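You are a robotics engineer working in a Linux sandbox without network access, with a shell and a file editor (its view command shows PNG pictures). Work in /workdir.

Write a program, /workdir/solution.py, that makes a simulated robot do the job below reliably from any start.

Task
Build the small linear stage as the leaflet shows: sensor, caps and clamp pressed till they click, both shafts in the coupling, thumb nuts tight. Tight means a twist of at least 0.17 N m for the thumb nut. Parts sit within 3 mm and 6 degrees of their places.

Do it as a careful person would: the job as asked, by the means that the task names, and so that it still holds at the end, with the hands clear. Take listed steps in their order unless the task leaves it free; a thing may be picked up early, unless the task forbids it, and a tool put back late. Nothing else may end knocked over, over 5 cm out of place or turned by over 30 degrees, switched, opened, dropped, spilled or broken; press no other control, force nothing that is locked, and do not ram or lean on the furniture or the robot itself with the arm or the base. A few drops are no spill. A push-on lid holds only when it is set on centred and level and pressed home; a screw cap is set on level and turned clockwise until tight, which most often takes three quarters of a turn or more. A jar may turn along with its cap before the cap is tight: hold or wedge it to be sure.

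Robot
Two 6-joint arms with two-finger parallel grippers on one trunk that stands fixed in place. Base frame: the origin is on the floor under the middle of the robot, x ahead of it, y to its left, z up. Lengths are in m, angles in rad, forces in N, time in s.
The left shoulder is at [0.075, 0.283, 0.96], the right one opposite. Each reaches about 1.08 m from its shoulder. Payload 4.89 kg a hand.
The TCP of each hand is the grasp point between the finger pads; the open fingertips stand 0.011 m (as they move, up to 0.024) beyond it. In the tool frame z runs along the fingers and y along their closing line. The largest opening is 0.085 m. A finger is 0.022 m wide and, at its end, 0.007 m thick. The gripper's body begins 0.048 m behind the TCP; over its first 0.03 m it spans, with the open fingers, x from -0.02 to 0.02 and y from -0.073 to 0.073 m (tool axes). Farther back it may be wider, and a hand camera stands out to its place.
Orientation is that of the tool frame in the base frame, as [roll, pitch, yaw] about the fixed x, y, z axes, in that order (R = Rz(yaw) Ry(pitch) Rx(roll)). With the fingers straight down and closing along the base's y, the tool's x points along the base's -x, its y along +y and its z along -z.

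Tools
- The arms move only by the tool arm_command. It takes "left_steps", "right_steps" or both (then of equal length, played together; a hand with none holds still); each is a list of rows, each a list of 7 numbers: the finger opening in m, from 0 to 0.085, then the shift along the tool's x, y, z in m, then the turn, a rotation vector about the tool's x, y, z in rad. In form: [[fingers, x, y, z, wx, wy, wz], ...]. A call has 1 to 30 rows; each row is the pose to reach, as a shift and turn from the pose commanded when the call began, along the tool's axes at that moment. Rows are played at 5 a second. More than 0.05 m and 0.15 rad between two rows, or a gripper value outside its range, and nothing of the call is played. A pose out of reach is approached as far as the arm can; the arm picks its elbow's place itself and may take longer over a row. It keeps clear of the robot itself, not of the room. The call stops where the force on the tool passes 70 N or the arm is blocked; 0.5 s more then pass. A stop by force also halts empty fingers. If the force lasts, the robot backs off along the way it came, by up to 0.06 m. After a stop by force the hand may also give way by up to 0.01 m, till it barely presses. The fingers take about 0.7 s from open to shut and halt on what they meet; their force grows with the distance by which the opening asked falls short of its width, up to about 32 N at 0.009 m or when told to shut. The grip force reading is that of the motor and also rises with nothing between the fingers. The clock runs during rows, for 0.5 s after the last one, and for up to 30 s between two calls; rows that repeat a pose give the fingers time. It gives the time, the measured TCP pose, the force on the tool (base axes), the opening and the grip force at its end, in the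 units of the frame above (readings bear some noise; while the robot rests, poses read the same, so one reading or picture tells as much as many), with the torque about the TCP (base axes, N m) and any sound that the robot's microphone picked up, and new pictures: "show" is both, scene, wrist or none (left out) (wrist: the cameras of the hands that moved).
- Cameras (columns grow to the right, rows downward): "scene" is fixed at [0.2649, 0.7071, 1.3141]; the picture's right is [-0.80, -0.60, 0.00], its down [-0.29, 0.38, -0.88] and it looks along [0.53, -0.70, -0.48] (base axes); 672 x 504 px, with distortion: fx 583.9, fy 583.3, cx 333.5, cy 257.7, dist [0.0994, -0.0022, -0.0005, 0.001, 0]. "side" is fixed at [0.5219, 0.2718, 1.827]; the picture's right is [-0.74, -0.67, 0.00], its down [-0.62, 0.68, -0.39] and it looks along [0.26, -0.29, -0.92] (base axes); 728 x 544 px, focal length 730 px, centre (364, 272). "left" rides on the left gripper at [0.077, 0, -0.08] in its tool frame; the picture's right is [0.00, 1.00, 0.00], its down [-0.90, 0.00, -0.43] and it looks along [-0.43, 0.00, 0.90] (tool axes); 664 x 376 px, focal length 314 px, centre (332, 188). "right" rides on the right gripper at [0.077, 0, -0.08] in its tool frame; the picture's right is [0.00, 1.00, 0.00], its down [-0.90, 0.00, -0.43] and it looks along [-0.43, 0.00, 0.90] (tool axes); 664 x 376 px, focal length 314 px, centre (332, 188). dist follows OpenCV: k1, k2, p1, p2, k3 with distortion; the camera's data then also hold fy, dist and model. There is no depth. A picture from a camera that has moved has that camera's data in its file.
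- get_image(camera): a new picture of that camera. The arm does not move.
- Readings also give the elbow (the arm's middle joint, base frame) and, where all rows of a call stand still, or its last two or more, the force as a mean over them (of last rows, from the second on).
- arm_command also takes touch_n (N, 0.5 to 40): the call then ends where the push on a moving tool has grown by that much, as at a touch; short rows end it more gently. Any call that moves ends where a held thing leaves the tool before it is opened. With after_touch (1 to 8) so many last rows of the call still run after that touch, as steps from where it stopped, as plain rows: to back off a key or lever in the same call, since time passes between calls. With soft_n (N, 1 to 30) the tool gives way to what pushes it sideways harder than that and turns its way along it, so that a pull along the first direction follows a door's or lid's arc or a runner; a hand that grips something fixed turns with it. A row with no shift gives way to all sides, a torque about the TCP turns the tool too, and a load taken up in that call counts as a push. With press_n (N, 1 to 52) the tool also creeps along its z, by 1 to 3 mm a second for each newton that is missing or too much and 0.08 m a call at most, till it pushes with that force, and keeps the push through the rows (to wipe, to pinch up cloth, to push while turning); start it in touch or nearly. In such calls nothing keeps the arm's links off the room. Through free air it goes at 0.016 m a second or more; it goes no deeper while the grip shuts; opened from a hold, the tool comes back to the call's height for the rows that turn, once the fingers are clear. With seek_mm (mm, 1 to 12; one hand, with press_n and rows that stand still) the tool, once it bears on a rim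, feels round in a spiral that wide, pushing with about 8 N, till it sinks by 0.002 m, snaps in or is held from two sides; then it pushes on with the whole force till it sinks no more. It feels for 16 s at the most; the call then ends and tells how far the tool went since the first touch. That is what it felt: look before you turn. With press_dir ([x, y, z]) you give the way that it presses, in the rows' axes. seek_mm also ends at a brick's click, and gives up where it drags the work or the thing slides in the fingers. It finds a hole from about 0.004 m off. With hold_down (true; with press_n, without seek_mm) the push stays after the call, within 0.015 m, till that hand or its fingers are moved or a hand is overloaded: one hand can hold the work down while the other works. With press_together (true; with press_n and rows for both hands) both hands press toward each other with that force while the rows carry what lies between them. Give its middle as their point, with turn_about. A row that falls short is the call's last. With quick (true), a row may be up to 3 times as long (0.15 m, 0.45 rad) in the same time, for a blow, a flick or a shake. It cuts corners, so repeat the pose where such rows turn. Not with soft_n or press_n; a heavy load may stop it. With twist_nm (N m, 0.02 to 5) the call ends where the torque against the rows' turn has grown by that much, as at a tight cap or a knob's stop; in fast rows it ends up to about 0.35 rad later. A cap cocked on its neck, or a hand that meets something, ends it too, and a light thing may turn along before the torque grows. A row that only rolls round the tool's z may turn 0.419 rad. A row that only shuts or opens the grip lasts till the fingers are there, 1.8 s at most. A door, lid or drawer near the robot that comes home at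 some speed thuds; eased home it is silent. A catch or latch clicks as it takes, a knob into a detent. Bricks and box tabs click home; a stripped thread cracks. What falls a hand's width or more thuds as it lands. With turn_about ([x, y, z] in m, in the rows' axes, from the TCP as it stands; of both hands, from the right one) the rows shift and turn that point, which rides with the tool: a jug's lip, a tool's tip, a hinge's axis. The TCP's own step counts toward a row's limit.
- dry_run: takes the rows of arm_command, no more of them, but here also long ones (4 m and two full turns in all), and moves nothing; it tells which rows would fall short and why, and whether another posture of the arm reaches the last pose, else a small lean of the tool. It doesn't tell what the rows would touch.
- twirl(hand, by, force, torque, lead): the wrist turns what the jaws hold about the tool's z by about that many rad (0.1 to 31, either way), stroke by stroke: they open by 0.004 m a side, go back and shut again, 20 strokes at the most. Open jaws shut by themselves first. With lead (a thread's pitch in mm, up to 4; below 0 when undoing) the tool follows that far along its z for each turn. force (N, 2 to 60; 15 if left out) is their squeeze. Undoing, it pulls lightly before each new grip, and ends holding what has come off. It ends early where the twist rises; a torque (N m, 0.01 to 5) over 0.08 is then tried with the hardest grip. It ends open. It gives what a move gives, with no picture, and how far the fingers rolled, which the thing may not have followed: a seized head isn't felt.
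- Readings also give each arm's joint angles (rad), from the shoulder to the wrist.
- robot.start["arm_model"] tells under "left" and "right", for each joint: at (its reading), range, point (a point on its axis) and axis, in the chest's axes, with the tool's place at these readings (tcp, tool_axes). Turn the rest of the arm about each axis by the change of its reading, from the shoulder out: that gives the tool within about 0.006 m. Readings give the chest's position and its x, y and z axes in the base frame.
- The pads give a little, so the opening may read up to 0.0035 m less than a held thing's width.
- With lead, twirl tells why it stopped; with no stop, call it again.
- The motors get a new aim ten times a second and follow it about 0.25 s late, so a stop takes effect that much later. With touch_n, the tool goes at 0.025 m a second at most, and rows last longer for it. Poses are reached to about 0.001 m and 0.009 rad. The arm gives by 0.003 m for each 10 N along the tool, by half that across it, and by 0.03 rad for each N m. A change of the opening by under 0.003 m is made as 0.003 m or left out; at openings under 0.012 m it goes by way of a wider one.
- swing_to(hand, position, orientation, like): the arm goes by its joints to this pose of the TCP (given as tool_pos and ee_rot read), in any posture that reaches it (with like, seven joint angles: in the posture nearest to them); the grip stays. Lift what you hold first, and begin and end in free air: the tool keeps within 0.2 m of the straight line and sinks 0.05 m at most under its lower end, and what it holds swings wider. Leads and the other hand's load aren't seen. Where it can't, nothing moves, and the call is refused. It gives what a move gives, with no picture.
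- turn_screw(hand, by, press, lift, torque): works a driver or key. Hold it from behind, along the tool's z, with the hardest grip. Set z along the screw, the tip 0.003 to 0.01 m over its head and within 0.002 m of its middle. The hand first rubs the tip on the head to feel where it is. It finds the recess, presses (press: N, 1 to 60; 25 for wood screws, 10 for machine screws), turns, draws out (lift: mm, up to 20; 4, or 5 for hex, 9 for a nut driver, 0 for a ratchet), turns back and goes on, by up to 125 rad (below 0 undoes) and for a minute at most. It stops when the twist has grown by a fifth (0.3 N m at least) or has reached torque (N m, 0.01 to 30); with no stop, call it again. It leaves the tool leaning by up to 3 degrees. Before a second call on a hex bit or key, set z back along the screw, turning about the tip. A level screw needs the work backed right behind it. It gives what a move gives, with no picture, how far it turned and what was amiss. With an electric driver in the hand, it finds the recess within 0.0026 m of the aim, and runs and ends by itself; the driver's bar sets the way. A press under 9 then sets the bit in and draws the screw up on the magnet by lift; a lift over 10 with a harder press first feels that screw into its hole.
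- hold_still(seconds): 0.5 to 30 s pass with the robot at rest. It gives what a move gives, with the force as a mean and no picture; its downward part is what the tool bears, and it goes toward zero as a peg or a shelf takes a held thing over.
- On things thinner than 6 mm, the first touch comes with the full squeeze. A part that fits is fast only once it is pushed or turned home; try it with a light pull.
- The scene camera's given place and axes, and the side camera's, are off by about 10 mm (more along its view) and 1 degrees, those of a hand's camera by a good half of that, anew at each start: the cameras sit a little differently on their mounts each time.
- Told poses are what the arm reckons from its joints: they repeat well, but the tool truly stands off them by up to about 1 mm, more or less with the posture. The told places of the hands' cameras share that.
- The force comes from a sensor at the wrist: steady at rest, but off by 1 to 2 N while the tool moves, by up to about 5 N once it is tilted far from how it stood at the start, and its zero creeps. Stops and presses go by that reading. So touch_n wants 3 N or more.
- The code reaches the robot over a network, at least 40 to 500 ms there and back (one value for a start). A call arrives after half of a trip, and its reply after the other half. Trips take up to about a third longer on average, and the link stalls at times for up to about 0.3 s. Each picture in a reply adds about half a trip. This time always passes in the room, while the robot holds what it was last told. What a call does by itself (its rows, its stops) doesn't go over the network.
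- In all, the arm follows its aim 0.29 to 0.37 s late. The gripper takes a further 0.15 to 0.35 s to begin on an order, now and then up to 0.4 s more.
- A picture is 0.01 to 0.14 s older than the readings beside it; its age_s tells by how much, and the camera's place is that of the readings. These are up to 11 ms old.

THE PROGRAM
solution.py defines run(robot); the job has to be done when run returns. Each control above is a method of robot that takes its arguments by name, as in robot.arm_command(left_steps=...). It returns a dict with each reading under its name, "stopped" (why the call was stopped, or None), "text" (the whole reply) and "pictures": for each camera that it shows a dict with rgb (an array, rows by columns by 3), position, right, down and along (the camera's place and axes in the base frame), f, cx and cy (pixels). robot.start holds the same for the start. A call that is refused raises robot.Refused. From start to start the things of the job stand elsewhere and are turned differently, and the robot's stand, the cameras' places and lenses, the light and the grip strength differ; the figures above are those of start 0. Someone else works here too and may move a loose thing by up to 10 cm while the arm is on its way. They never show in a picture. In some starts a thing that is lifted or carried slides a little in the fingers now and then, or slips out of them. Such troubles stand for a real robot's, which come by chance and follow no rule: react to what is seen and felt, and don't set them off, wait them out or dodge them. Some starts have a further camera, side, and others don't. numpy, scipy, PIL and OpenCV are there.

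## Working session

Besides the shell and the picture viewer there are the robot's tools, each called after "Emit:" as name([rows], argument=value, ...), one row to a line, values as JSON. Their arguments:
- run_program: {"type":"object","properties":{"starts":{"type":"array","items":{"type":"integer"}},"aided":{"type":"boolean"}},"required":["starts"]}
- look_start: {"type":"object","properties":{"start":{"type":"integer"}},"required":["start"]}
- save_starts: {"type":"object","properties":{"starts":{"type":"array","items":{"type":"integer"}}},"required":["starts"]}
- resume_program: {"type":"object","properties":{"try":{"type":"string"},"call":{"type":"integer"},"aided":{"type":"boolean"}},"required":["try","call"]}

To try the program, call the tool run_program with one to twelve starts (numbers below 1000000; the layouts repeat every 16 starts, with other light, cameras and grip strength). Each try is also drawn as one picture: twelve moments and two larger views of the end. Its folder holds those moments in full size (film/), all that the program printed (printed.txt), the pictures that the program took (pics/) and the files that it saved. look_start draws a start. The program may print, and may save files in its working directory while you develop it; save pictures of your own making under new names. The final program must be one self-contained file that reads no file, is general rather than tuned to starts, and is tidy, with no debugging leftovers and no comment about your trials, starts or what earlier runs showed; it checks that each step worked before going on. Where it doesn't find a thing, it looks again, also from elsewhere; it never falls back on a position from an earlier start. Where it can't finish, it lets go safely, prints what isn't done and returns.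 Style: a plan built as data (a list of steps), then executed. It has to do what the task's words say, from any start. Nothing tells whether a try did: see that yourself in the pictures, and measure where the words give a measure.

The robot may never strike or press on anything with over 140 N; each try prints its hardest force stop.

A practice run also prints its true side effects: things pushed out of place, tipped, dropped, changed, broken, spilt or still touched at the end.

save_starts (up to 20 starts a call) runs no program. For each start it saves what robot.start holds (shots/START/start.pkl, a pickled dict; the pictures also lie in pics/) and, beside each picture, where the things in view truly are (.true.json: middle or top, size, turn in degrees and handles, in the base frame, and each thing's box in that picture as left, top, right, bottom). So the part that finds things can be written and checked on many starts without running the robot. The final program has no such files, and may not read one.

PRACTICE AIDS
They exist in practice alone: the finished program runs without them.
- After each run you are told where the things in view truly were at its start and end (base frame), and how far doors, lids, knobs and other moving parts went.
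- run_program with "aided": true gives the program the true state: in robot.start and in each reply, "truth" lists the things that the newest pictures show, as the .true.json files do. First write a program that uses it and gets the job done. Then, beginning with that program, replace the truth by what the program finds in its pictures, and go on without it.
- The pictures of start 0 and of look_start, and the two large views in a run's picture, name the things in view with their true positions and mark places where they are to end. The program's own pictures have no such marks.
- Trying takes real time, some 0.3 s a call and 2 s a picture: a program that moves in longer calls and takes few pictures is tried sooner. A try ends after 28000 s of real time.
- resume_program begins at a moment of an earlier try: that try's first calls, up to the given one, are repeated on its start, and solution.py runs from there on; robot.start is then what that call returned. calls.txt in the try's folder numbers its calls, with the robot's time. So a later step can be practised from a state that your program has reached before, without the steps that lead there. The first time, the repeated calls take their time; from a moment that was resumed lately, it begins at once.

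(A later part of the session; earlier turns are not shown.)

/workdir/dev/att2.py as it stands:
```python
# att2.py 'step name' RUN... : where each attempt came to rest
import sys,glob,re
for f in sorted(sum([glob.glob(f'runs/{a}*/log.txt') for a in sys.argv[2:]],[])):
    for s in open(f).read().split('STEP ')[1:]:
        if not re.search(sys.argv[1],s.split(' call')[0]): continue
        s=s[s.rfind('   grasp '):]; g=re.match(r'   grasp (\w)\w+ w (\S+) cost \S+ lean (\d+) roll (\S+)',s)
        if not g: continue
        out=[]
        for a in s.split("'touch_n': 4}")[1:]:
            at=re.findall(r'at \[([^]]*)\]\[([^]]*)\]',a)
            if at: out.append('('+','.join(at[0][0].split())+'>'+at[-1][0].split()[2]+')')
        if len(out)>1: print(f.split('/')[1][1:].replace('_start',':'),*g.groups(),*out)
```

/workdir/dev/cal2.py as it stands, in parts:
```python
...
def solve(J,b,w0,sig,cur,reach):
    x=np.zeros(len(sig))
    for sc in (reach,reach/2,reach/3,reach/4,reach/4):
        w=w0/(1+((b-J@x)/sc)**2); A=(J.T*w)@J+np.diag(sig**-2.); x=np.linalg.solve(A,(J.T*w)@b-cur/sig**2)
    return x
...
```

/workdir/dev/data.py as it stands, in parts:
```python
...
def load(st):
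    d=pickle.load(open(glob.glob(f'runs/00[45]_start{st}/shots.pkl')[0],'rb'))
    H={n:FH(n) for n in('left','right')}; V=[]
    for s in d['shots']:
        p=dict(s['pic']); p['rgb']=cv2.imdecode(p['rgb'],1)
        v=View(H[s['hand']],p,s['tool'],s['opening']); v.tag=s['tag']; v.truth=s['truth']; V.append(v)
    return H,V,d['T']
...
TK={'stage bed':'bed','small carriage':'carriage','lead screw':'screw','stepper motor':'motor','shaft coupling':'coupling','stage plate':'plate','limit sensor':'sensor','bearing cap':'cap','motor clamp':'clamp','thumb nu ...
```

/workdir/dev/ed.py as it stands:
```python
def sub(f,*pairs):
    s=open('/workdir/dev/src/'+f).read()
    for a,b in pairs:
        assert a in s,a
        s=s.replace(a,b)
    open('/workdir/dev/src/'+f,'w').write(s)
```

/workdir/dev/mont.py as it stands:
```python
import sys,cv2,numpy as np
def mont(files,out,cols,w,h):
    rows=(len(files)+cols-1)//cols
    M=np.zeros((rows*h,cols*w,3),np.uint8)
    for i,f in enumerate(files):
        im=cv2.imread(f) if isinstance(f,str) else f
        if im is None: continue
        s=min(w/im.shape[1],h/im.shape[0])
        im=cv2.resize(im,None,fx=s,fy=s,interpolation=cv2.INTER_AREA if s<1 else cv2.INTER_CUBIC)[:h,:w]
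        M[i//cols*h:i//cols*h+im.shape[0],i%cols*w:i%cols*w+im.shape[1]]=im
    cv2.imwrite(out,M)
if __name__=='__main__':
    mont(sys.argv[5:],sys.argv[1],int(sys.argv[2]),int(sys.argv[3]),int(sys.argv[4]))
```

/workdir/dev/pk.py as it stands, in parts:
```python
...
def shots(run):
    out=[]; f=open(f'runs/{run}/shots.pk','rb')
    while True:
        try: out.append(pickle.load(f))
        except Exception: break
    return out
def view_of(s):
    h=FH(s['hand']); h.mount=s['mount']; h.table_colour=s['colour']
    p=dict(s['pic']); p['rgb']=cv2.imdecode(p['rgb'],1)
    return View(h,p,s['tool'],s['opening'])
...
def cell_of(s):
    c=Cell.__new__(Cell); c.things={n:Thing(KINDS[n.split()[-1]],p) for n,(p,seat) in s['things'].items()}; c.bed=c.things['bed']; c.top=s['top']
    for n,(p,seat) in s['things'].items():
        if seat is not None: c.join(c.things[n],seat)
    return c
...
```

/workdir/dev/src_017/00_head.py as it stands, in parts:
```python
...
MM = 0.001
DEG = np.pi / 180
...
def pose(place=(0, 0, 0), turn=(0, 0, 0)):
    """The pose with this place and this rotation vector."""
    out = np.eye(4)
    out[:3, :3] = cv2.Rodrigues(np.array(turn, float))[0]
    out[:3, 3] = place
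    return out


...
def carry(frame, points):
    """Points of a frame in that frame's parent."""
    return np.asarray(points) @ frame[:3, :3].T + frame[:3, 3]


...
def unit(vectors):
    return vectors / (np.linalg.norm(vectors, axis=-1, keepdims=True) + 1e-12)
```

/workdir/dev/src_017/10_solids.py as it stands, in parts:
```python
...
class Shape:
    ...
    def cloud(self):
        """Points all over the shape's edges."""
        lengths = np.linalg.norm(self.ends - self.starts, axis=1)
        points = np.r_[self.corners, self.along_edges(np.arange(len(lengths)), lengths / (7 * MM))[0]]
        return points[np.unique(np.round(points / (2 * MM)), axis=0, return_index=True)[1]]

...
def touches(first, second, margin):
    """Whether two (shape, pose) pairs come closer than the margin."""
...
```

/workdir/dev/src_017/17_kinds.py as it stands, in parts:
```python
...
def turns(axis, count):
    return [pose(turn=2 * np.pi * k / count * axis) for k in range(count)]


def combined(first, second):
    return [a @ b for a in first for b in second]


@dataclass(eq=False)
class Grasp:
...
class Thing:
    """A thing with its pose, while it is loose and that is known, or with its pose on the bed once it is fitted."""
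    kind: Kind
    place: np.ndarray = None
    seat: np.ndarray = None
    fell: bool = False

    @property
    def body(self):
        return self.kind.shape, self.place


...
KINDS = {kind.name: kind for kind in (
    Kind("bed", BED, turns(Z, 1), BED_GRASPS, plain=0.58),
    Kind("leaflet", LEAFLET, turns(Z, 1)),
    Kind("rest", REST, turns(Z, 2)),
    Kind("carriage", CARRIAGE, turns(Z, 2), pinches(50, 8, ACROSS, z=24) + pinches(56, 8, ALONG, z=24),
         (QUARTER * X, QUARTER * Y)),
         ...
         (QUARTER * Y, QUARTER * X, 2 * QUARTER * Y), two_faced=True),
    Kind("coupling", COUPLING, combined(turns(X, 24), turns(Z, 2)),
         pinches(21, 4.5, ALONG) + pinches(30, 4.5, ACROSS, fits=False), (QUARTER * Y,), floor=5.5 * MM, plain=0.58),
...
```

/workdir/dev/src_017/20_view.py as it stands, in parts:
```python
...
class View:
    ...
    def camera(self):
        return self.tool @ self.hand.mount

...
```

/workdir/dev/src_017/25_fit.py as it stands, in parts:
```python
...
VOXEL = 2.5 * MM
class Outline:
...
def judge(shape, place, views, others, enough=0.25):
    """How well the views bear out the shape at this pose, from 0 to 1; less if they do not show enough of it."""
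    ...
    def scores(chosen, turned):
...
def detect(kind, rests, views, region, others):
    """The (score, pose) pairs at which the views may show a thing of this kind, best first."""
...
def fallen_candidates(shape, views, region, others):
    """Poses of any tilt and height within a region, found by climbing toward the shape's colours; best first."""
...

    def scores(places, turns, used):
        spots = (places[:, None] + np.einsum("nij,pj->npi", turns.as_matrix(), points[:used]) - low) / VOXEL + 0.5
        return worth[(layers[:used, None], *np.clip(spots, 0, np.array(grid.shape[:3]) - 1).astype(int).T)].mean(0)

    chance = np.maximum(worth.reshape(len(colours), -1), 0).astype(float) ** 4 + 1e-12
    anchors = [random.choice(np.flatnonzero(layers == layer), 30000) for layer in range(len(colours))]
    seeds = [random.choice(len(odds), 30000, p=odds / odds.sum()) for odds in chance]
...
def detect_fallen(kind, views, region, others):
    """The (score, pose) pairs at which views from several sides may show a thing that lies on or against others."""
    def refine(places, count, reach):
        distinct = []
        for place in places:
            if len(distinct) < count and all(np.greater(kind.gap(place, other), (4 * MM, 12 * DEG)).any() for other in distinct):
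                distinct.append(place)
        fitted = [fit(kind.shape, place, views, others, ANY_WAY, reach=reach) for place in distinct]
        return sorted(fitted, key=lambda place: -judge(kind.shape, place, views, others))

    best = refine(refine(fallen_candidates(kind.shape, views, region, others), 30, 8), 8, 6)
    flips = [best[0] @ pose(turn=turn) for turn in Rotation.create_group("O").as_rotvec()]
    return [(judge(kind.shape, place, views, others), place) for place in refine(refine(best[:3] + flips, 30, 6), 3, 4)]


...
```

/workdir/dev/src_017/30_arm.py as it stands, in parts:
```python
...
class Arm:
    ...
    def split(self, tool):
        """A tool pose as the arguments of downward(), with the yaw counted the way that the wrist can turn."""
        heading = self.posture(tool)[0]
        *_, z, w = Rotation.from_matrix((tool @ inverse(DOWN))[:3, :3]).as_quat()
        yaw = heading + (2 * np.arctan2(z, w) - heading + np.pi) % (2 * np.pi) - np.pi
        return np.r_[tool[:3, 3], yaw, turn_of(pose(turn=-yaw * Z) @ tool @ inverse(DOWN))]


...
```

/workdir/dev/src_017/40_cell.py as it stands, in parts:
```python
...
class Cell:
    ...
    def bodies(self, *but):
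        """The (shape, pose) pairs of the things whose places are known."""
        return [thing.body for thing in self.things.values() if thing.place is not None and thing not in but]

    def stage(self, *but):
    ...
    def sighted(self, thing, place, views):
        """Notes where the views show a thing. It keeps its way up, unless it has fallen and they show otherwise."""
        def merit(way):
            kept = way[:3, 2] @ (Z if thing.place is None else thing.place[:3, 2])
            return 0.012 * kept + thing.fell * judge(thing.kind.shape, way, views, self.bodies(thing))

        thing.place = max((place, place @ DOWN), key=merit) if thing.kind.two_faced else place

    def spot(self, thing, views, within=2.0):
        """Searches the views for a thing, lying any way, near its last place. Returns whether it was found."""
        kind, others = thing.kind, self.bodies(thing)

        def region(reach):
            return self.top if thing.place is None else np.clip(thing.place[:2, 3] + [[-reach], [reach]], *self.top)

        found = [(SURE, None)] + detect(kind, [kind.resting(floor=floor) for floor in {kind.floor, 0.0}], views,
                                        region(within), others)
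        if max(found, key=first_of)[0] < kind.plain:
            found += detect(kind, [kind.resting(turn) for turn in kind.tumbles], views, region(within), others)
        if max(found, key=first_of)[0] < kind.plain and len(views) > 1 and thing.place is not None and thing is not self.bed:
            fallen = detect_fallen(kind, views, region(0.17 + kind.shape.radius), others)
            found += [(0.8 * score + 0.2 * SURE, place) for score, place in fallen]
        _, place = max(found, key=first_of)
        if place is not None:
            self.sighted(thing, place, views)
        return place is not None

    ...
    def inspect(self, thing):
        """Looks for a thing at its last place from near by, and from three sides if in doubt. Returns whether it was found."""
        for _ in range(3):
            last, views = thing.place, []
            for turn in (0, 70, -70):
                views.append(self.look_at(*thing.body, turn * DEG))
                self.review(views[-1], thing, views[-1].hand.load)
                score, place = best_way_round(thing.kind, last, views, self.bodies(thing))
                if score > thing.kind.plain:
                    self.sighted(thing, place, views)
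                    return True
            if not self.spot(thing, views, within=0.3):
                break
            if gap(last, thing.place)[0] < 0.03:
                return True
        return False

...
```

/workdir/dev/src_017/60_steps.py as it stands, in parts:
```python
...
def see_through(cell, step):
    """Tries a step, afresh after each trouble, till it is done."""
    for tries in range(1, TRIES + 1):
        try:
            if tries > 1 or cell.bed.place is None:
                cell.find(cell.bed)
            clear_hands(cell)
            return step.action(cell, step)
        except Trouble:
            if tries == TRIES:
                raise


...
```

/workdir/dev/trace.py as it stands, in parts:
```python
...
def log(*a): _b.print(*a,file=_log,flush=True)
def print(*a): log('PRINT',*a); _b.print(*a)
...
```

```bash
cd /workdir && cat > dev/mkfall.py <<'E'
import sys; sys.argv=['x']
exec(open('dev/pk.py').read())
import re
out=[]
for f in sorted(glob.glob('runs/01[4-9]*/log.txt')+glob.glob('runs/02*/log.txt')):
    run=f.split('/')[1]; S=None; seen=set(); part=None
    for l in open(f):
        m=re.match(r'STEP \w+ (.*) call',l)
        if m: part=m[1]
        m=re.search(r'spot (\w+) .*pics \[(\d+), (\d+), (\d+)\]',l)
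        if m and part and m[1]==part.split()[-1]:
            S=S or shots(run); ss=[S[int(i)] for i in m.groups()[1:]]
            tr={tuple(np.round(t['centre'],3)):t for s in ss for t in s['truth'] or [] if TK[t['name']]==m[1]}
            c=cell_of(ss[-1]); other=[t.place if t.place is not None else c.bed.place@t.seat for n,t in c.things.items() if n!=part and t.kind.name==m[1]]
            tr=[t for t in tr.values() if all(np.linalg.norm(o[:3,3]-t['centre'])>.012 for o in other)]
            key=(part,tuple(np.round(tr[0]['centre'],2))) if tr else (part,None)
            if key in seen: continue
            seen.add(key); out.append(dict(run=run,pics=m.groups()[1:],part=part,shots=ss,truth=tr[0] if tr else None))
pickle.dump(out,open('dev/falls.pk','wb')); print(len(out))
E
cat > dev/falls.py <<'E'
import sys; A=sys.argv[1:]; sys.argv=['x']
exec(open('dev/pk.py').read())
from multiprocessing import Pool
F=pickle.load(open('dev/falls.pk','rb'))
def one(i):
    f=F[i]; V=[view_of(s) for s in f['shots']]; c=cell_of(f['shots'][-1]); t=c.things[f['part']]; t.fell=True; t0=time.time()
    ok=c.spot(t,V,within=.3); tr=f['truth']; sc=judge(*t.body,V,c.bodies(t)) if ok else 0
    mid=carry(t.place,(t.kind.shape.low+t.kind.shape.high)/2)
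    err=np.linalg.norm(mid-tr['centre'])*1000 if tr and ok else -1
    tilt=np.arccos(np.clip(t.place[2,2],-1,1))/DEG
    return i,f"{i} {f['run']} {f['pics'][0]} {f['part']} found {ok} score {sc:.2f} err {err:.1f} tilt {tilt:.0f}/{tr and tr['tilt']} {time.time()-t0:.0f}s",(ok and 0<=err<4.5) or (not ok and not tr),sc
idx=[int(a) for a in A if a.isdigit()] or [i for i,f in enumerate(F) if not [a for a in A if a!='all'] or f['part'].split()[-1] in A]
R=Pool(2).map(one,idx,1)
for i,l,good,sc in R:
    if not good or 'all' in A: print(l,'' if good else 'BAD')
print(sum(r[2] for r in R),'of',len(R),'mean score',np.mean([r[3] for r in R if r[2] and r[3]]))
E
python3 dev/mkfall.py && time OMP_NUM_THREADS=1 python3 dev/falls.py
```

```text
75
0 014_start41 45 screw found True score 0.43 err 440.1 tilt 66/45 5s BAD
12 015_start51 51 motor found True score 0.46 err 251.5 tilt 45/0 7s BAD
14 015_start52 49 coupling found False score 0.00 err -1.0 tilt 180/90 3s BAD
35 017_start62 69 plate found True score 0.46 err 56.6 tilt 71/7 10s BAD
39 017_start63 92 plate found False score 0.00 err -1.0 tilt 113/180 6s BAD
70 017_start77 96 second nut found True score 0.72 err 4.9 tilt 0/180 0s BAD
71 017_start77 118 second nut found True score 0.73 err -1.0 tilt 0/None 0s BAD
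72 017_start77 123 second nut found True score 0.72 err 5.1 tilt 0/180 0s BAD
73 017_start77 128 second nut found True score 0.74 err 4.8 tilt 0/180 0s BAD
74 017_start77 150 second nut found True score 0.75 err 5.4 tilt 0/180 0s BAD
65 of 75 mean score 0.7980441112935839
real	2m40.509s
user	5m7.049s
sys	0m7.932s
```

```bash
cd /workdir && cat > dev/e1.py <<'E'
import sys; sys.path.insert(0,'dev')
from ed import sub
sub('17_kinds.py',('''    """A thing with its pose, while it is loose and that is known, or with its pose on the bed once it is fitted."""
''','''    """A thing with its pose, while it is loose and that is known, or with its pose on the bed once it is fitted.

    The pose of a doubted thing only tells where to begin looking for it.
    """
'''),('''    fell: bool = False
''','''    fell: bool = False
    doubted: bool = False
'''),('''def combined(first, second):
    return [a @ b for a in first for b in second]


''',''),('combined(turns(X, 24), turns(Z, 2)),','[a @ b for a in turns(X, 24) for b in turns(Z, 2)],'))
sub('40_cell.py',('''        return [thing.body for thing in self.things.values() if thing.place is not None and thing not in but]
''','''        known = [thing for thing in self.things.values() if thing.place is not None and not thing.doubted]
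        return [thing.body for thing in known if thing not in but]
'''),
('''if thing.kind.two_faced else place
''','''if thing.kind.two_faced else place
        thing.doubted = False
'''),
('''        if max(found, key=first_of)[0] < kind.plain:
            found += detect(''','''        if max(found, key=first_of)[0] < kind.plain or thing.doubted:
            found += detect('''),
('''                if score > thing.kind.plain:
''','''                if score > thing.kind.plain and not thing.doubted:
'''))
sub('60_steps.py',('''        except Trouble:
            if tries''','''        except Trouble:
            cell.things[step.part].doubted = True
            if tries'''))
sub('25_fit.py',('''    def scores(places, turns, used):
        spots = (places[:, None] + np.einsum("nij,pj->npi", turns.as_matrix(), points[:used]) - low) / VOXEL + 0.5
        return worth[(layers[:used, None], *np.clip(spots, 0, np.array(grid.shape[:3]) - 1).astype(int).T)].mean(0)
''','''    def scores(places, turns, used):
        spots = (places[:, None] + np.einsum("nij,pj->npi", turns.as_matrix(), points[:used]) - low) / VOXEL + 0.5
        sights = np.array([turns.apply(view.camera[:3, 3] - places, inverse=True) for view in views])
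        area = np.sum(abs(sights) @ (1 / (shape.high - shape.low)) / np.linalg.norm(sights, axis=2) ** 3, 0)
        return area * worth[(layers[:used, None], *np.clip(spots, 0, np.array(grid.shape[:3]) - 1).astype(int).T)].mean(0)
'''),
('''        return sorted(fitted, key=lambda place: -judge(kind.shape, place, views, others))
''','''        return sorted(fitted, key=lambda place: -score(place))
'''),
('''    def refine(places, count, reach):
''','''    def score(place):
        inside = any(touches((kind.shape, place), other, -4.5 * MM) for other in others)
        return judge(kind.shape, place, views, others) * (0.5 if inside else 1)

    def refine(places, count, reach):
'''),
('[(judge(kind.shape, place, views, others), place) for place in refine(','[(score(place), place) for place in refine('))
E
python3 dev/e1.py && time OMP_NUM_THREADS=1 python3 dev/falls.py
```

```text
0 014_start41 45 screw found True score 0.40 err 436.7 tilt 76/45 6s BAD
2 015_start48 29 carriage found False score 0.00 err -1.0 tilt 0/0 11s BAD
11 015_start51 16 carriage found False score 0.00 err -1.0 tilt 0/13 12s BAD
12 015_start51 51 motor found False score 0.00 err -1.0 tilt 1/0 8s BAD
14 015_start52 49 coupling found False score 0.00 err -1.0 tilt 180/90 4s BAD
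19 015_start55 30 carriage found False score 0.00 err -1.0 tilt 1/0 13s BAD
24 015_start56 18 carriage found False score 0.00 err -1.0 tilt 0/34 12s BAD
25 015_start57 23 screw found False score 0.00 err -1.0 tilt 0/64 9s BAD
39 017_start63 92 plate found False score 0.00 err -1.0 tilt 113/180 7s BAD
40 017_start64 16 carriage found False score 0.00 err -1.0 tilt 0/0 13s BAD
55 017_start69 32 carriage found False score 0.00 err -1.0 tilt 0/13 15s BAD
61 017_start73 41 carriage found False score 0.00 err -1.0 tilt 0/0 15s BAD
70 017_start77 96 second nut found True score 0.72 err 4.9 tilt 0/180 0s BAD
71 017_start77 118 second nut found True score 0.73 err -1.0 tilt 0/None 0s BAD
72 017_start77 123 second nut found True score 0.72 err 5.1 tilt 0/180 0s BAD
73 017_start77 128 second nut found True score 0.74 err 4.8 tilt 0/180 0s BAD
74 017_start77 150 second nut found True score 0.75 err 5.4 tilt 0/180 0s BAD
58 of 75 mean score 0.8024846517579127
real	3m7.095s
user	5m51.387s
sys	0m8.672s
```

```bash
cd /workdir && sed -i 's/t.fell=True;/t.fell=t.doubted=True;/' dev/falls.py && cat > dev/t1.py <<'E'
import sys; A=sys.argv[1:]; sys.argv=['x']
exec(open('dev/pk.py').read())
F=pickle.load(open('dev/falls.pk','rb'))
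for i in map(int,A):
    f=F[i]; V=[view_of(s) for s in f['shots']]; c=cell_of(f['shots'][-1]); t=c.things[f['part']]; others=c.bodies(t); S=t.kind.shape
    reg=np.clip(t.place[:2,3]+[[-.17-S.radius],[.17+S.radius]],*c.top)
    C=fallen_candidates(S,V,reg,others); mid=lambda p:(carry(p,(S.low+S.high)/2)-f['truth']['centre'])*1000
    print(i,f['part'],f['truth']['tilt'])
    for p in C[:200:25]: print('  ',mid(p), p[:3,2], round(judge(S,p,V,others),2))
    for s,p in detect_fallen(t.kind,V,reg,others): print(round(s,2),mid(p),p[:3,2],[m for m in (2,3,4,5,6,8,10) if any(touches((S,p),o,-m*MM) for o in others)])
E
OMP_NUM_THREADS=1 python3 dev/t1.py 2 40 25
```

```text
2 carriage 0
   [-2.59  1.1  -6.58] [-0.25  0.25 -0.93] 0.17
   [-1.6   0.78 -6.05] [-0.11 -0.04 -0.99] 0.13
   [ 1.07 -3.76 -3.87] [-0.02 -0.66 -0.75] 0.22
   [ 2.1  -3.44 -0.5 ] [ 0.65 -0.24 -0.72] 0.17
   [ 1.21 -4.1  -5.06] [-0.01 -0.77 -0.63] 0.18
   [ 0.14 -5.21 -1.92] [-0.06 -0.88 -0.47] 0.22
   [ 7.24 -2.77 -8.29] [ 0.8   0.09 -0.59] 0.19
   [-2.43  9.04  2.18] [ 0.03  0.94 -0.34] 0.15
0.37 [  0.06  -0.07 -15.29] [ 0.01  0.   -1.  ] [2, 3, 4, 5, 6]
0.22 [ 0.39 -6.57 -8.67] [-0.01 -0.93 -0.36] [2, 3, 4, 5, 6, 8]
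0.2 [-2.12  4.12 -8.11] [ 0.05  0.56 -0.83] [2, 3, 4, 5, 6, 8]
40 carriage 0
   [-2.89  2.26 -4.48] [-0.15  0.62 -0.77] 0.13
   [-3.61  3.38 -1.28] [-0.35  0.15 -0.92] 0.12
   [-2.04 -1.49 -9.51] [-0.12 -0.28 -0.95] 0.16
   [-1.38 -7.5  -6.54] [ 0.09 -0.8  -0.59] 0.15
   [ 3.47 -2.18 -4.7 ] [ 0.54 -0.43 -0.73] 0.15
   [ 3.9  -2.66 -8.66] [ 0.67 -0.31 -0.68] 0.11
   [-5.32  8.92  3.68] [-0.46  0.85 -0.27] 0.11
   [-1.41 -5.86  1.53] [ 0.45 -0.78 -0.44] 0.13
0.34 [  0.91  -1.01 -16.63] [ 0.03 -0.01 -1.  ] [2, 3, 4, 5, 6, 8]
0.25 [-0.56 -0.06 32.36] [-0.03  0.01  1.  ] []
0.18 [ 0.55 23.1  11.51] [ 0.02  0.98 -0.17] []
25 screw 64
   [-119.36   -6.62  213.79] [ 0.59 -0.81  0.06] 0.02
   [-119.48    7.36  209.23] [ 0.14 -0.94  0.32] 0.01
   [-121.36  -32.08  175.88] [-0.1   0.88  0.46] 0.05
   [-134.49    2.94  159.83] [-0.99  0.02  0.14] 0.04
   [-136.32 -105.72  173.9 ] [-0.78 -0.3  -0.55] 0.04
   [-137.4   -23.16  110.12] [0.84 0.49 0.22] 0.07
   [-144.31  -52.27   76.71] [-0.98 -0.17 -0.08] 0.07
   [-165.58  -60.05   47.3 ] [ 0.15  0.04 -0.99] 0.08
0.1 [-126.74  -21.81  206.69] [0.35 0.94 0.  ] []
0.09 [-117.85  -32.47  212.75] [1.   0.04 0.01] []
0.09 [-120.02  -15.94  206.31] [ 0.74 -0.67  0.11] []
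```

```bash
cd /workdir && cat > dev/e1.py <<'E'
import sys; sys.path.insert(0,'dev')
from ed import sub
sub('25_fit.py',('''        sights = np.array([turns.apply(view.camera[:3, 3] - places, inverse=True) for view in views])
        area = np.sum(abs(sights) @ (1 / (shape.high - shape.low)) / np.linalg.norm(sights, axis=2) ** 3, 0)
''','''        sights = sum(abs(turns.apply(unit(view.camera[:3, 3] - places), inverse=True)) for view in views)
        area = sights @ (1 / (shape.high - shape.low))
'''),
('''    flips = [best[0] @ pose(turn=turn) for turn in Rotation.create_group("O").as_rotvec()]
''','''    middle = np.mean(np.percentile(kind.shape.cloud, (10, 90), axis=0), 0)
    flips = [best[0] @ pose(middle, turn) @ pose(-middle) for turn in Rotation.create_group("O").as_rotvec()]
'''))
E
python3 dev/e1.py && python3 - <<'E'
import sys; sys.argv=['x']
exec(open('dev/pk.py').read())
for k in KINDS.values(): print(k.name,np.mean(np.percentile(k.shape.cloud,(10,90),axis=0),0)*1000,k.shape.cloud.mean(0)*1000)
E
time OMP_NUM_THREADS=1 python3 dev/falls.py
```

```text
bed [13.8  -1.88 35.88] [ 9.93 -1.5  28.7 ]
leaflet [  0.    0.  130.5] [ 0.   -5.79 77.4 ]
rest [0. 0. 3.] [-0. -0.  3.]
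carriage [ 0.    0.   19.79] [-0.    0.   21.28]
motor [5.33 0.   0.  ] [8.28 0.   0.  ]
plate [0. 0. 0.] [ 0. -0.  0.]
screw [ 1.84 -0.    0.  ] [1.13 0.   0.  ]
clamp [0. 0. 0.] [-0.  0.  0.]
cap [0. 0. 0.] [0. 0. 0.]
coupling [ 0. -0.  0.] [-0. -0. -0.]
nut [-0.   -0.   -0.15] [ 0.    0.02 -0.39]
sensor [ 0.    0.   -0.15] [0.   0.   2.03]
0 014_start41 45 screw found False score 0.00 err -1.0 tilt 0/45 7s BAD
12 015_start51 51 motor found False score 0.00 err -1.0 tilt 1/0 8s BAD
14 015_start52 49 coupling found False score 0.00 err -1.0 tilt 180/90 4s BAD
39 017_start63 92 plate found False score 0.00 err -1.0 tilt 113/180 8s BAD
71 017_start77 118 second nut found True score 0.84 err -1.0 tilt 180/None 1s BAD
70 of 75 mean score 0.8037304363759944
real	3m30.942s
user	6m35.236s
sys	0m9.268s
```

```bash
cd /workdir && ls start0 start0/pics shots/* | head -30; ls runs/017_start65; python3 -c "
import json,glob
f=sorted(glob.glob('shots/*/pics/*.true.json'))[0]; print(f); d=json.load(open(f)); print(json.dumps(d)[:1500])"
```

```text
shots/0:
pics
start.pkl

shots/1:
pics
start.pkl

shots/10:
pics
start.pkl

shots/11:
pics
start.pkl

shots/12:
pics
start.pkl

shots/13:
pics
start.pkl

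shots/14:
pics
start.pkl

shots/15:
pics
calls.txt
film
film.png
log.txt
pics
printed.txt
shots.pk
solution.py
shots/0/pics/000_left.true.json
{"time_s": 0.0, "things": [{"name": "stage bed", "centre": [0.881, -0.032, 0.778], "size": [0.342, 0.076, 0.076], "yaw": -92.0, "tilt": 0, "foot_top_z": [0.74, 0.816], "box": [0, 217, 179, 299]}, {"name": "small carriage", "centre": [0.889, -0.509, 0.767], "size": [0.05, 0.056, 0.053], "yaw": 44.0, "tilt": 0, "foot_top_z": [0.74, 0.793]}, {"name": "lead screw", "centre": [0.781, 0.061, 0.751], "size": [0.232, 0.022, 0.022], "yaw": 82.0, "tilt": 0, "foot_top_z": [0.74, 0.762], "box": [0, 161, 186, 189]}, {"name": "shaft coupling", "centre": [0.97, 0.284, 0.757], "size": [0.021, 0.021, 0.03], "yaw": -145.0, "tilt": 90, "foot_top_z": [0.746, 0.767], "box": [272, 285, 298, 308]}, {"name": "stepper motor", "centre": [0.686, -0.052, 0.761], "size": [0.084, 0.042, 0.042], "yaw": -79.0, "tilt": 0, "foot_top_z": [0.74, 0.782]}, {"name": "stage plate", "centre": [0.909, 0.36, 0.761], "size": [0.09, 0.058, 0.01], "yaw": -63.0, "tilt": 0, "foot_top_z": [0.756, 0.766], "box": [298, 233, 379, 293]}, {"name": "limit sensor", "centre": [0.686, -0.186, 0.755], "size": [0.014, 0.012, 0.03], "yaw": -38.0, "tilt": 0, "foot_top_z": [0.74, 0.77]}, {"name": "bearing cap", "centre": [0.773, -0.226, 0.748], "size": [0.016, 0.042, 0.016], "yaw": 75.0, "tilt": 0, "foot_top_z": [0.74, 0.756]}, {"name": "bearing cap", "centre": [1.015, -0.392, 0.748], "size": [0.016, 0.042, 0.016], "yaw": 55.0, "tilt": 0, "foot_top_z": [0.74, 0.756]}, {"name": "motor clamp", "centre": [0.707, 0.045, 0.748], "size": [0.01
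```

View /workdir/start0/pics/000_side.png

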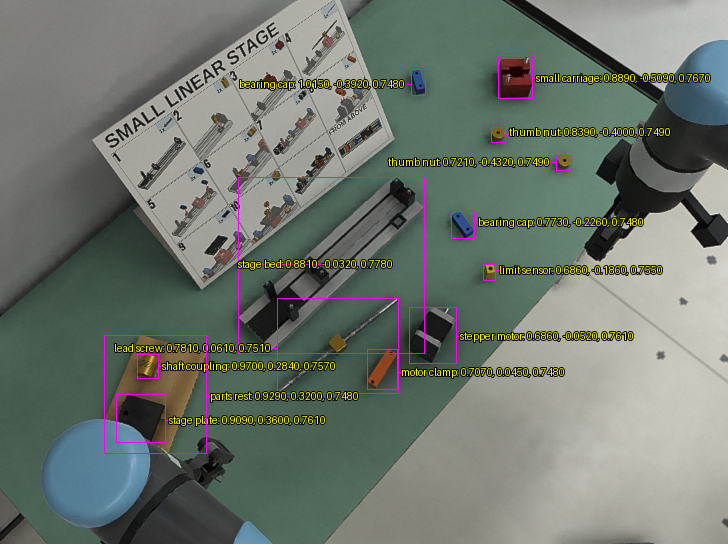

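```bash
cd /workdir && cat dev/top.py | head -40; ls runs/002_start0/pics runs/003_start12/pics | tr '\n' ' ' | cut -c1-1500; head -30 runs/002_start0/solution.py
```

```text
import sys; B=sys.argv[1:]; sys.argv=['x']
exec(open('dev/kin.py').read())
ims=[]
for st in map(int,B[1:]):
    c=make(st,float(B[0])); im=np.full((420,640,3),255,np.uint8)
    px=lambda P:np.int32(np.c_[320-(P[:,1]-c.bed.place[1,3])*560,400-(P[:,0]-.55)*560])
    for n,t in sorted(c.things.items(),key=lambda a:a[0] not in('leaflet','rest')):
        for p in sorted(t.kind.shape.prisms,key=lambda p:p.corners[:,2].max()):
            H=cv2.convexHull(px(carry(t.place,p.corners))); cv2.fillConvexPoly(im,H,tuple(COLOURS[p.colour][::-1]*1.4)); cv2.polylines(im,[H],True,(0,0,0))
    for h in c.hands:
        a=np.linspace(-1.2,1.2,50); cv2.polylines(im,[px(h.arm.base+.92*np.c_[np.cos(a),np.sin(a),0*a])],False,(0,0,255))
    cv2.putText(im,f'{st} z{c.hands[0].arm.base[2]:.2f}',(5,25),0,.8,(0,0,0),2); ims.append(im)
mont(ims,'dev/m1.png',3 if len(ims)>4 else 2,560,368)
runs/002_start0/pics: 000_left.json 000_left.png 000_right.json 000_right.png 000_scene.json 000_scene.png 000_side.json 000_side.png 002_right.json 002_right.png 004_right.json 004_right.png 007_right.json 007_right.png 009_right.json 009_right.png 011_right.json 011_right.png 013_right.json 013_right.png 015_right.json 015_right.png 018_right.json 018_right.png 020_right.json 020_right.png 022_right.json 022_right.png 024_right.json 024_right.png 027_right.json 027_right.png 029_right.json 029_right.png  runs/003_start12/pics: 000_left.json 000_left.png 000_right.json 000_right.png 000_scene.json 000_scene.png 000_side.json 000_side.png 004_right.json 004_right.png 006_right.json 006_right.png 008_right.json 008_right.png 010_right.json 010_right.png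 013_right.json 013_right.png 015_right.json 015_right.png 017_right.json 017_right.png 021_right.json 021_right.png 023_right.json 023_right.png 026_right.json 026_right.png 028_right.json 028_right.png 030_right.json 030_right.png 032_right.json 032_right.png 035_right.json 035_right.png 037_right.json 037_right.png 039_right.json 039_right.png 042_right.json 042_right.png 044_right.json 044_right.png 047_right.json 047_right.png 049_right.json 049_right.png 053_right.json 053_right.png 055_right.json 055_right.png 057_right.json 057_right.png 060_right.json 060_right.png 064_right.json 064_right.png 066_right.json 066_right.png 068_right.json 068_right.png 071_right.json 071_right.png 074_right.json 074_right.png 077_right.js
import numpy as np, cv2, pickle, time
from scipy.spatial.transform import Rotation as Rot
def down(yaw=0.0, pitch=0.0):
    # fingers down; yaw 0: closing along base y, camera toward the robot; pitch>0 tips the fingers forward
    return (Rot.from_euler('z',yaw)*Rot.from_euler('y',-pitch)).as_matrix()@np.diag([-1.,1,-1])
class Arm:
    def __init__(s,robot,name,st):
        s.r=robot;s.n=name;s.st=st;s.grip=0.085
    @property
    def last(s): return s.st['last']
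    @property
    def p(s): return np.array(s.last[s.n+'_tool_pos'],float)
    @property
    def R(s): return Rot.from_euler('xyz',s.last[s.n+'_ee_rot']).as_matrix()
    def cmd(s,rows,**k):
        s.st['last']=s.r.arm_command(**{s.n+'_steps':[[float(x) for x in r] for r in rows]},**k)
        return s.last
    def goto(s,p,R=None,grip=None,step=0.04,ang=0.14,**k):
        if grip is not None: s.grip=grip
        for _ in range(5):
            R0=s.R; R1=R0 if R is None else R
            d=R0.T@(np.array(p)-s.p); w=Rot.from_matrix(R0.T@R1).as_rotvec()
            n=int(max(1,np.ceil(np.linalg.norm(d)/step),np.ceil(np.linalg.norm(w)/ang)))
            m=min(n,30)
            o=s.cmd([[s.grip,*(d*i/n),*(w*i/n)] for i in range(1,m+1)],**k)
            if m==n or o['stopped']: break
        if o['stopped']: print('stopped',o['stopped'])
        return o
    def pic(s):
        o=s.r.get_image(camera=s.n); return o
```

```bash
cd /workdir && python3 - <<'E'
import cv2,glob,numpy as np,sys
sys.path.insert(0,'dev')
from mont import mont
fs=sorted(glob.glob('runs/002_start0/pics/0*_right.png'))[1:]
ims=[]
for f in fs:
    im=cv2.imread(f); cv2.putText(im,f[-13:-10],(5,40),0,1.4,(0,0,255),3); ims.append(im)
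mont(ims,'dev/m1.png',4,332,188)
E
```

```text
(no output)
```

View /workdir/dev/m1.png

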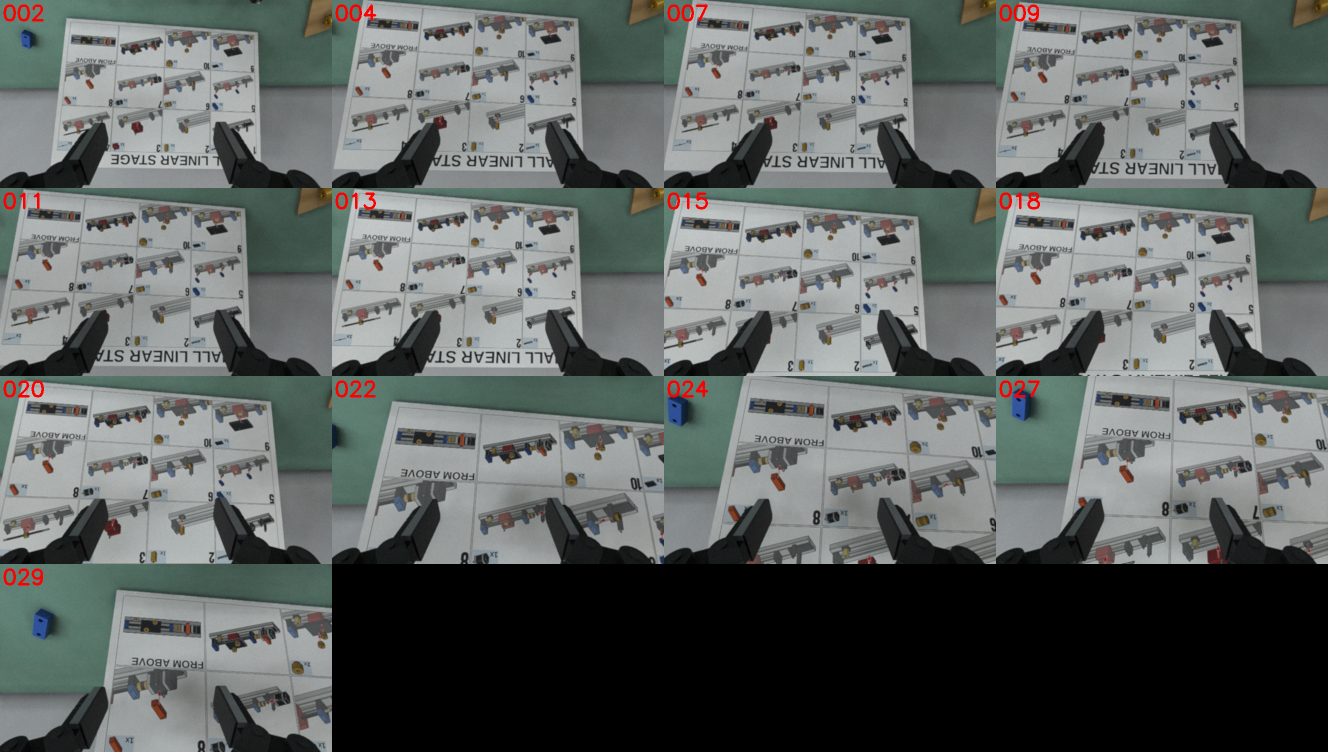

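```bash
cd /workdir && python3 - <<'E'
import cv2,glob,numpy as np,sys
sys.path.insert(0,'dev')
from mont import mont
fs=sorted(glob.glob('runs/003_start12/pics/0*_right.png'))[1:13]
ims=[]
for f in fs:
    im=cv2.imread(f); cv2.putText(im,f[-13:-10],(5,40),0,1.4,(0,0,255),3); ims.append(im)
mont(ims,'dev/m1.png',4,280,158)
E
```

```text
(no output)
```

View /workdir/dev/m1.png

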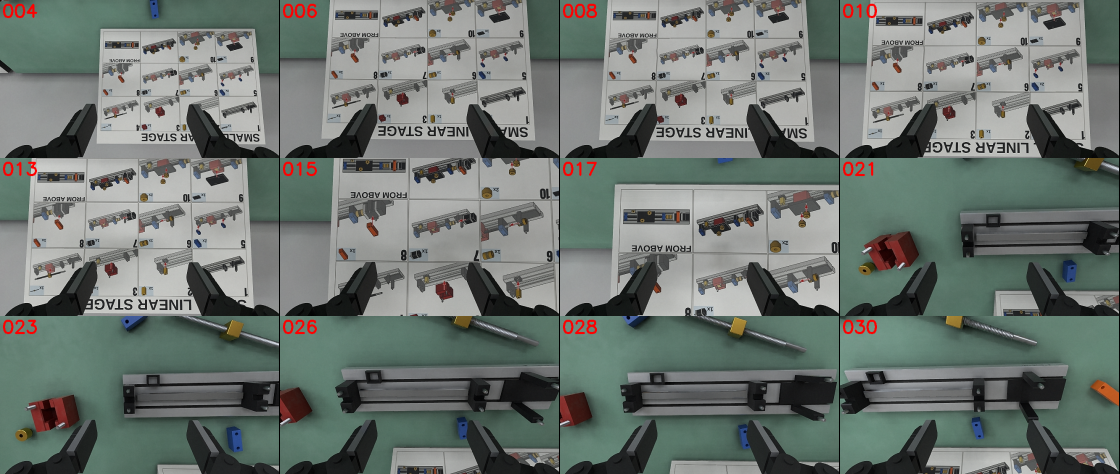

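```bash
cd /workdir && cat > dev/t2.py <<'E'
import cv2,numpy as np
ref=cv2.imread('runs/003_start12/pics/017_right.png')
fs=['runs/003_start12/pics/017_right.png','runs/003_start12/pics/015_right.png']+[f'runs/002_start0/pics/0{n}_right.png' for n in (22,24,27,29)]
sift=cv2.SIFT_create(); up=lambda im:cv2.resize(im,None,fx=2,fy=2,interpolation=cv2.INTER_CUBIC)
k0,d0=sift.detectAndCompute(up(ref),None)
S=7; A=np.array([[S,0,-S*135],[0,S,-S*110],[0,0,1.]]); size=(S*190,S*56); acc=[]
T=cv2.warpPerspective(ref,A,size,flags=cv2.INTER_CUBIC)
U=np.array([[2,0,.5],[0,2,.5],[0,0,1.]])
for f in fs:
    im=cv2.imread(f); k,d=sift.detectAndCompute(up(im),None)
    m=[a for a,b in cv2.BFMatcher().knnMatch(d,d0,2) if a.distance<.75*b.distance]
    H,_=cv2.findHomography(np.float32([k[a.queryIdx].pt for a in m]),np.float32([k0[a.trainIdx].pt for a in m]),cv2.RANSAC,2)
    H=A@np.linalg.inv(U)@H@U
    w=cv2.warpPerspective(im,H,size,flags=cv2.INTER_CUBIC)
    cc,E=cv2.findTransformECC(cv2.cvtColor(T,6),cv2.cvtColor(w,6),np.eye(3,dtype=np.float32),cv2.MOTION_HOMOGRAPHY,(3,60,1e-6))
    w=cv2.warpPerspective(np.float32(im),np.linalg.inv(E)@H,size,flags=cv2.INTER_LANCZOS4); w*=220/np.median(w[5:30,200:1000].reshape(-1,3),0)
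    acc.append(w); print(cc)
a=np.mean(acc,0); np.save('dev/above.npy',a)
s=np.clip(a+1.0*(a-cv2.GaussianBlur(a,(0,0),7)),0,255); s=np.uint8(255*(s/255)**.75)
for x in range(0,size[0],50): cv2.line(s,(x,0),(x,10),(0,0,255)); x%100 or cv2.putText(s,str(x),(x,25),0,.45,(0,0,255))
cv2.imwrite('dev/m2.png',s)
E
python3 dev/t2.py
```

```text
1.000000015399577
0.39374997954390445
0.9100866958572509
0.9063689089467118
0.9075915679753929
0.910746402919045/workdir/dev/t2.py:16: RuntimeWarning: divide by zero encountered in divide
  w=cv2.warpPerspective(np.float32(im),np.linalg.inv(E)@H,size,flags=cv2.INTER_LANCZOS4); w*=220/np.median(w[5:30,200:1000].reshape(-1,3),0)
/workdir/dev/t2.py:16: RuntimeWarning: invalid value encountered in multiply
  w=cv2.warpPerspective(np.float32(im),np.linalg.inv(E)@H,size,flags=cv2.INTER_LANCZOS4); w*=220/np.median(w[5:30,200:1000].reshape(-1,3),0)
/workdir/dev/t2.py:19: RuntimeWarning: invalid value encountered in subtract
  s=np.clip(a+1.0*(a-cv2.GaussianBlur(a,(0,0),7)),0,255); s=np.uint8(255*(s/255)**.75)
/workdir/dev/t2.py:19: RuntimeWarning: invalid value encountered in cast
  s=np.clip(a+1.0*(a-cv2.GaussianBlur(a,(0,0),7)),0,255); s=np.uint8(255*(s/255)**.75)
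```

View /workdir/dev/m2.png

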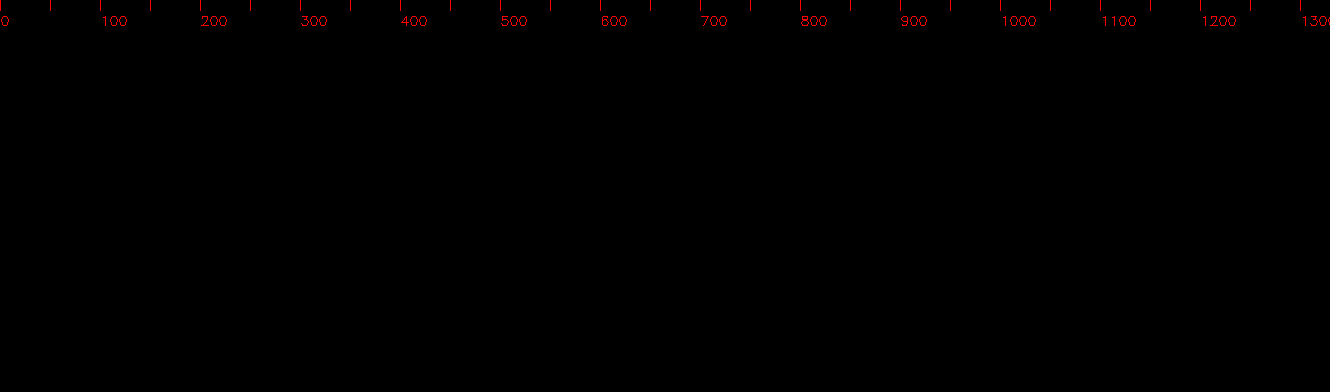

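```bash
cd /workdir && sed -i "s/,'runs\/003_start12\/pics\/015_right.png'//" dev/t2.py && python3 dev/t2.py
```

```text
1.000000015399577
0.9100866958572509
0.9063689089467118
0.9075915679753929
0.910746402919045
```

View /workdir/dev/m2.png

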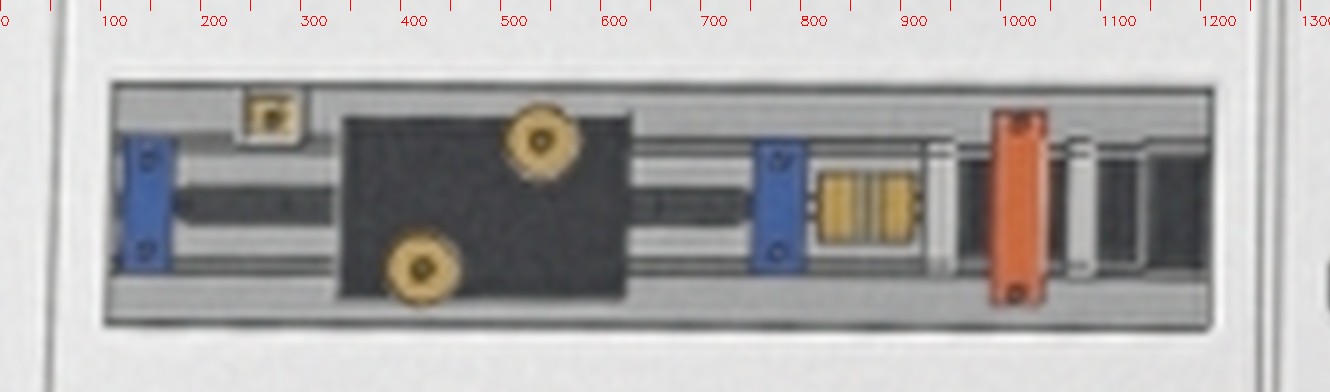

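```bash
cd /workdir && python3 - <<'E'
import cv2,numpy as np
a=np.load('dev/above.npy').astype(np.float32)
def centre(x,y,w,h,f):
    best=[]
    for dx in np.arange(-5,5.1,.25):
        for dy in np.arange(-5,5.1,.5):
            p=cv2.getRectSubPix(f,(2*w+1,2*h+1),(x+dx,y+dy)); best.append((((p-p[::-1,::-1])**2).sum(),x+dx,y+dy))
    return np.array(min(best)[1:])
ch=a[...,2]-a[...,0]
P=dict(cap2=centre(147,204,35,75,ch),cap1=centre(779,206,33,75,np.minimum(ch,0)),clamp=centre(1018,208,36,105,ch),coup=centre(867,207,56,45,np.maximum(ch,0)),n1=centre(541,141,45,45,ch),n2=centre(423,269,45,45,ch),sens=centre(271,116,30,28,ch))
g=a.mean(2); print(P)
row=g[225:250].mean(0); 
pts=np.array([P['cap2'][0],P['cap1'][0],P['clamp'][0]]); X=np.array([159,-37,-111])
M=np.c_[pts,np.ones(3),-pts*X]; c=np.linalg.solve(M,X); f=lambda u:(c[0]*u+c[1])/(1+c[2]*u)
l=lambda u:np.polyval(np.polyfit(pts,X,1),u)
for n,u in dict(coup=P['coup'][0],nuts=(P['n1'][0]+P['n2'][0])/2,sens=P['sens'][0]-2.3,end1=108.5,end2=1212,m1=926,m2=1143).items(): print(n,f(u),l(u))
E
```

```text
{'cap2': array([146.75, 204.  ]), 'cap1': array([778.25, 206.5 ]), 'clamp': array([1018.5,  207. ]), 'coup': array([867., 206.]), 'n1': array([541.25, 140.  ]), 'n2': array([421.25, 269.  ]), 'sens': array([272.5, 115.5])}
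coup -64.37227377365724 -64.24298130138436
nuts 54.91034671779753 55.283163354170114
sens 120.51367894503046 120.67783044310015
end1 170.94163102234725 170.78120721770327
end2 -170.37534078970032 -171.1425792434875
m1 -82.54558668613215 -82.52436181901936
m2 -149.22570245523738 -149.76265965506684
```

```bash
cd /workdir && for f in runs/01[457]*/log.txt; do grep -q 'is built' $f && grep SEATED $f | tail -1 | sed -E 's/.*\|//; s/\[ */ /g; s/ +-?[0-9.]+ +-?[0-9.]+ *\]//g' ; done | head -30; echo; grep -h 'SEATED screw True' runs/01[457]*/log.txt | sed -E 's/.*screw\[ *([0-9.]+).*/\1/' | tr '\n' ' '; python3 dev/att2.py 'set_on screw' 017 | cut -c1-150 | head -20
```

```text
 carriage 55. screw 55. coupling -63. motor -116. plate 55. nut 73.3 nut 37.7
 carriage 55. screw 55. coupling -64. motor -117.1 plate 56. nut 73.7 nut 37.3
 carriage 54. screw 54. coupling -64. motor -117.1 plate 54. nut 71.8 nut 36.3
 carriage 54. screw 55. coupling -64.1 motor -116.1 plate 55. nut 72.7 nut 36.3
 carriage 54. screw 54. coupling -64. motor -116. plate 54. nut 37. nut 72.
 carriage 54. screw 54. coupling -65. motor -117. plate 54. nut 36.6 nut 71.4
 carriage 54. screw 55. coupling -65. motor -117. plate 54. nut 36. nut 72.
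 carriage 56.2 screw 56.2 coupling -63.2 motor -116.4 plate 56.2 nut 74.1 nut 38.5
 carriage 54.6 screw 54.5 coupling -64. motor -116.3 plate 55.1 nut 72.1 nut 36.7
 carriage 55. screw 56. coupling -63. motor -116. plate 55. nut 73.3 nut 37.7
 carriage 54. screw 54. coupling -65. motor -117. plate 54. nut 36.6 nut 72.4
 carriage 54.3 screw 54.4 coupling -63.4 motor -116.8 plate 54.3 nut 36.8 nut 72.
 carriage 55.1 screw 54.1 coupling -64.1 motor -117.2 plate 55.1 nut 37. nut 72.2
 carriage 54. screw 54. coupling -63. motor -117. plate 55. nut 37. nut 72.
 carriage 54. screw 54. coupling -64. motor -117. plate 54. nut 36. nut 71.
 carriage 54.9 screw 55. coupling -64.9 motor -116.7 plate 54.9 nut 73. nut 36.8
 carriage 54. screw 54. coupling -65. motor -117. plate 54. nut 71.8 nut 36.3
 carriage 55. screw 55. coupling -62. motor -117. plate 55. nut 37.6 nut 73.4
 carriage 55. screw 55. coupling -64.1 motor -116.1 plate 55. nut 37.3 nut 72.8
 carriage 55. screw 55. coupling -64. motor -116. plate 55. nut 37.6 nut 73.4
 carriage 53. screw 54. coupling -64. motor -117. plate 53. nut 71.3 nut 35.7
 carriage 56. screw 55. coupling -62. motor -116. plate 56. nut 38. nut 73.
 carriage 55. screw 54. coupling -63. motor -116. plate 55. nut 36.7 nut 72.4
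 carriage 54. screw 54. coupling -64. motor -116. plate 54. nut 36.

55. 54. 54. 54. 54.1 54. 54. 54. 54.2 54.5 55. 54. 54. 54. 54. 54. 54.4 54. 53.1 54. 54. 54. 54.2 54.5 55. 54. 54. 54. 54. 55. 54. 54. 54. 54. 
```

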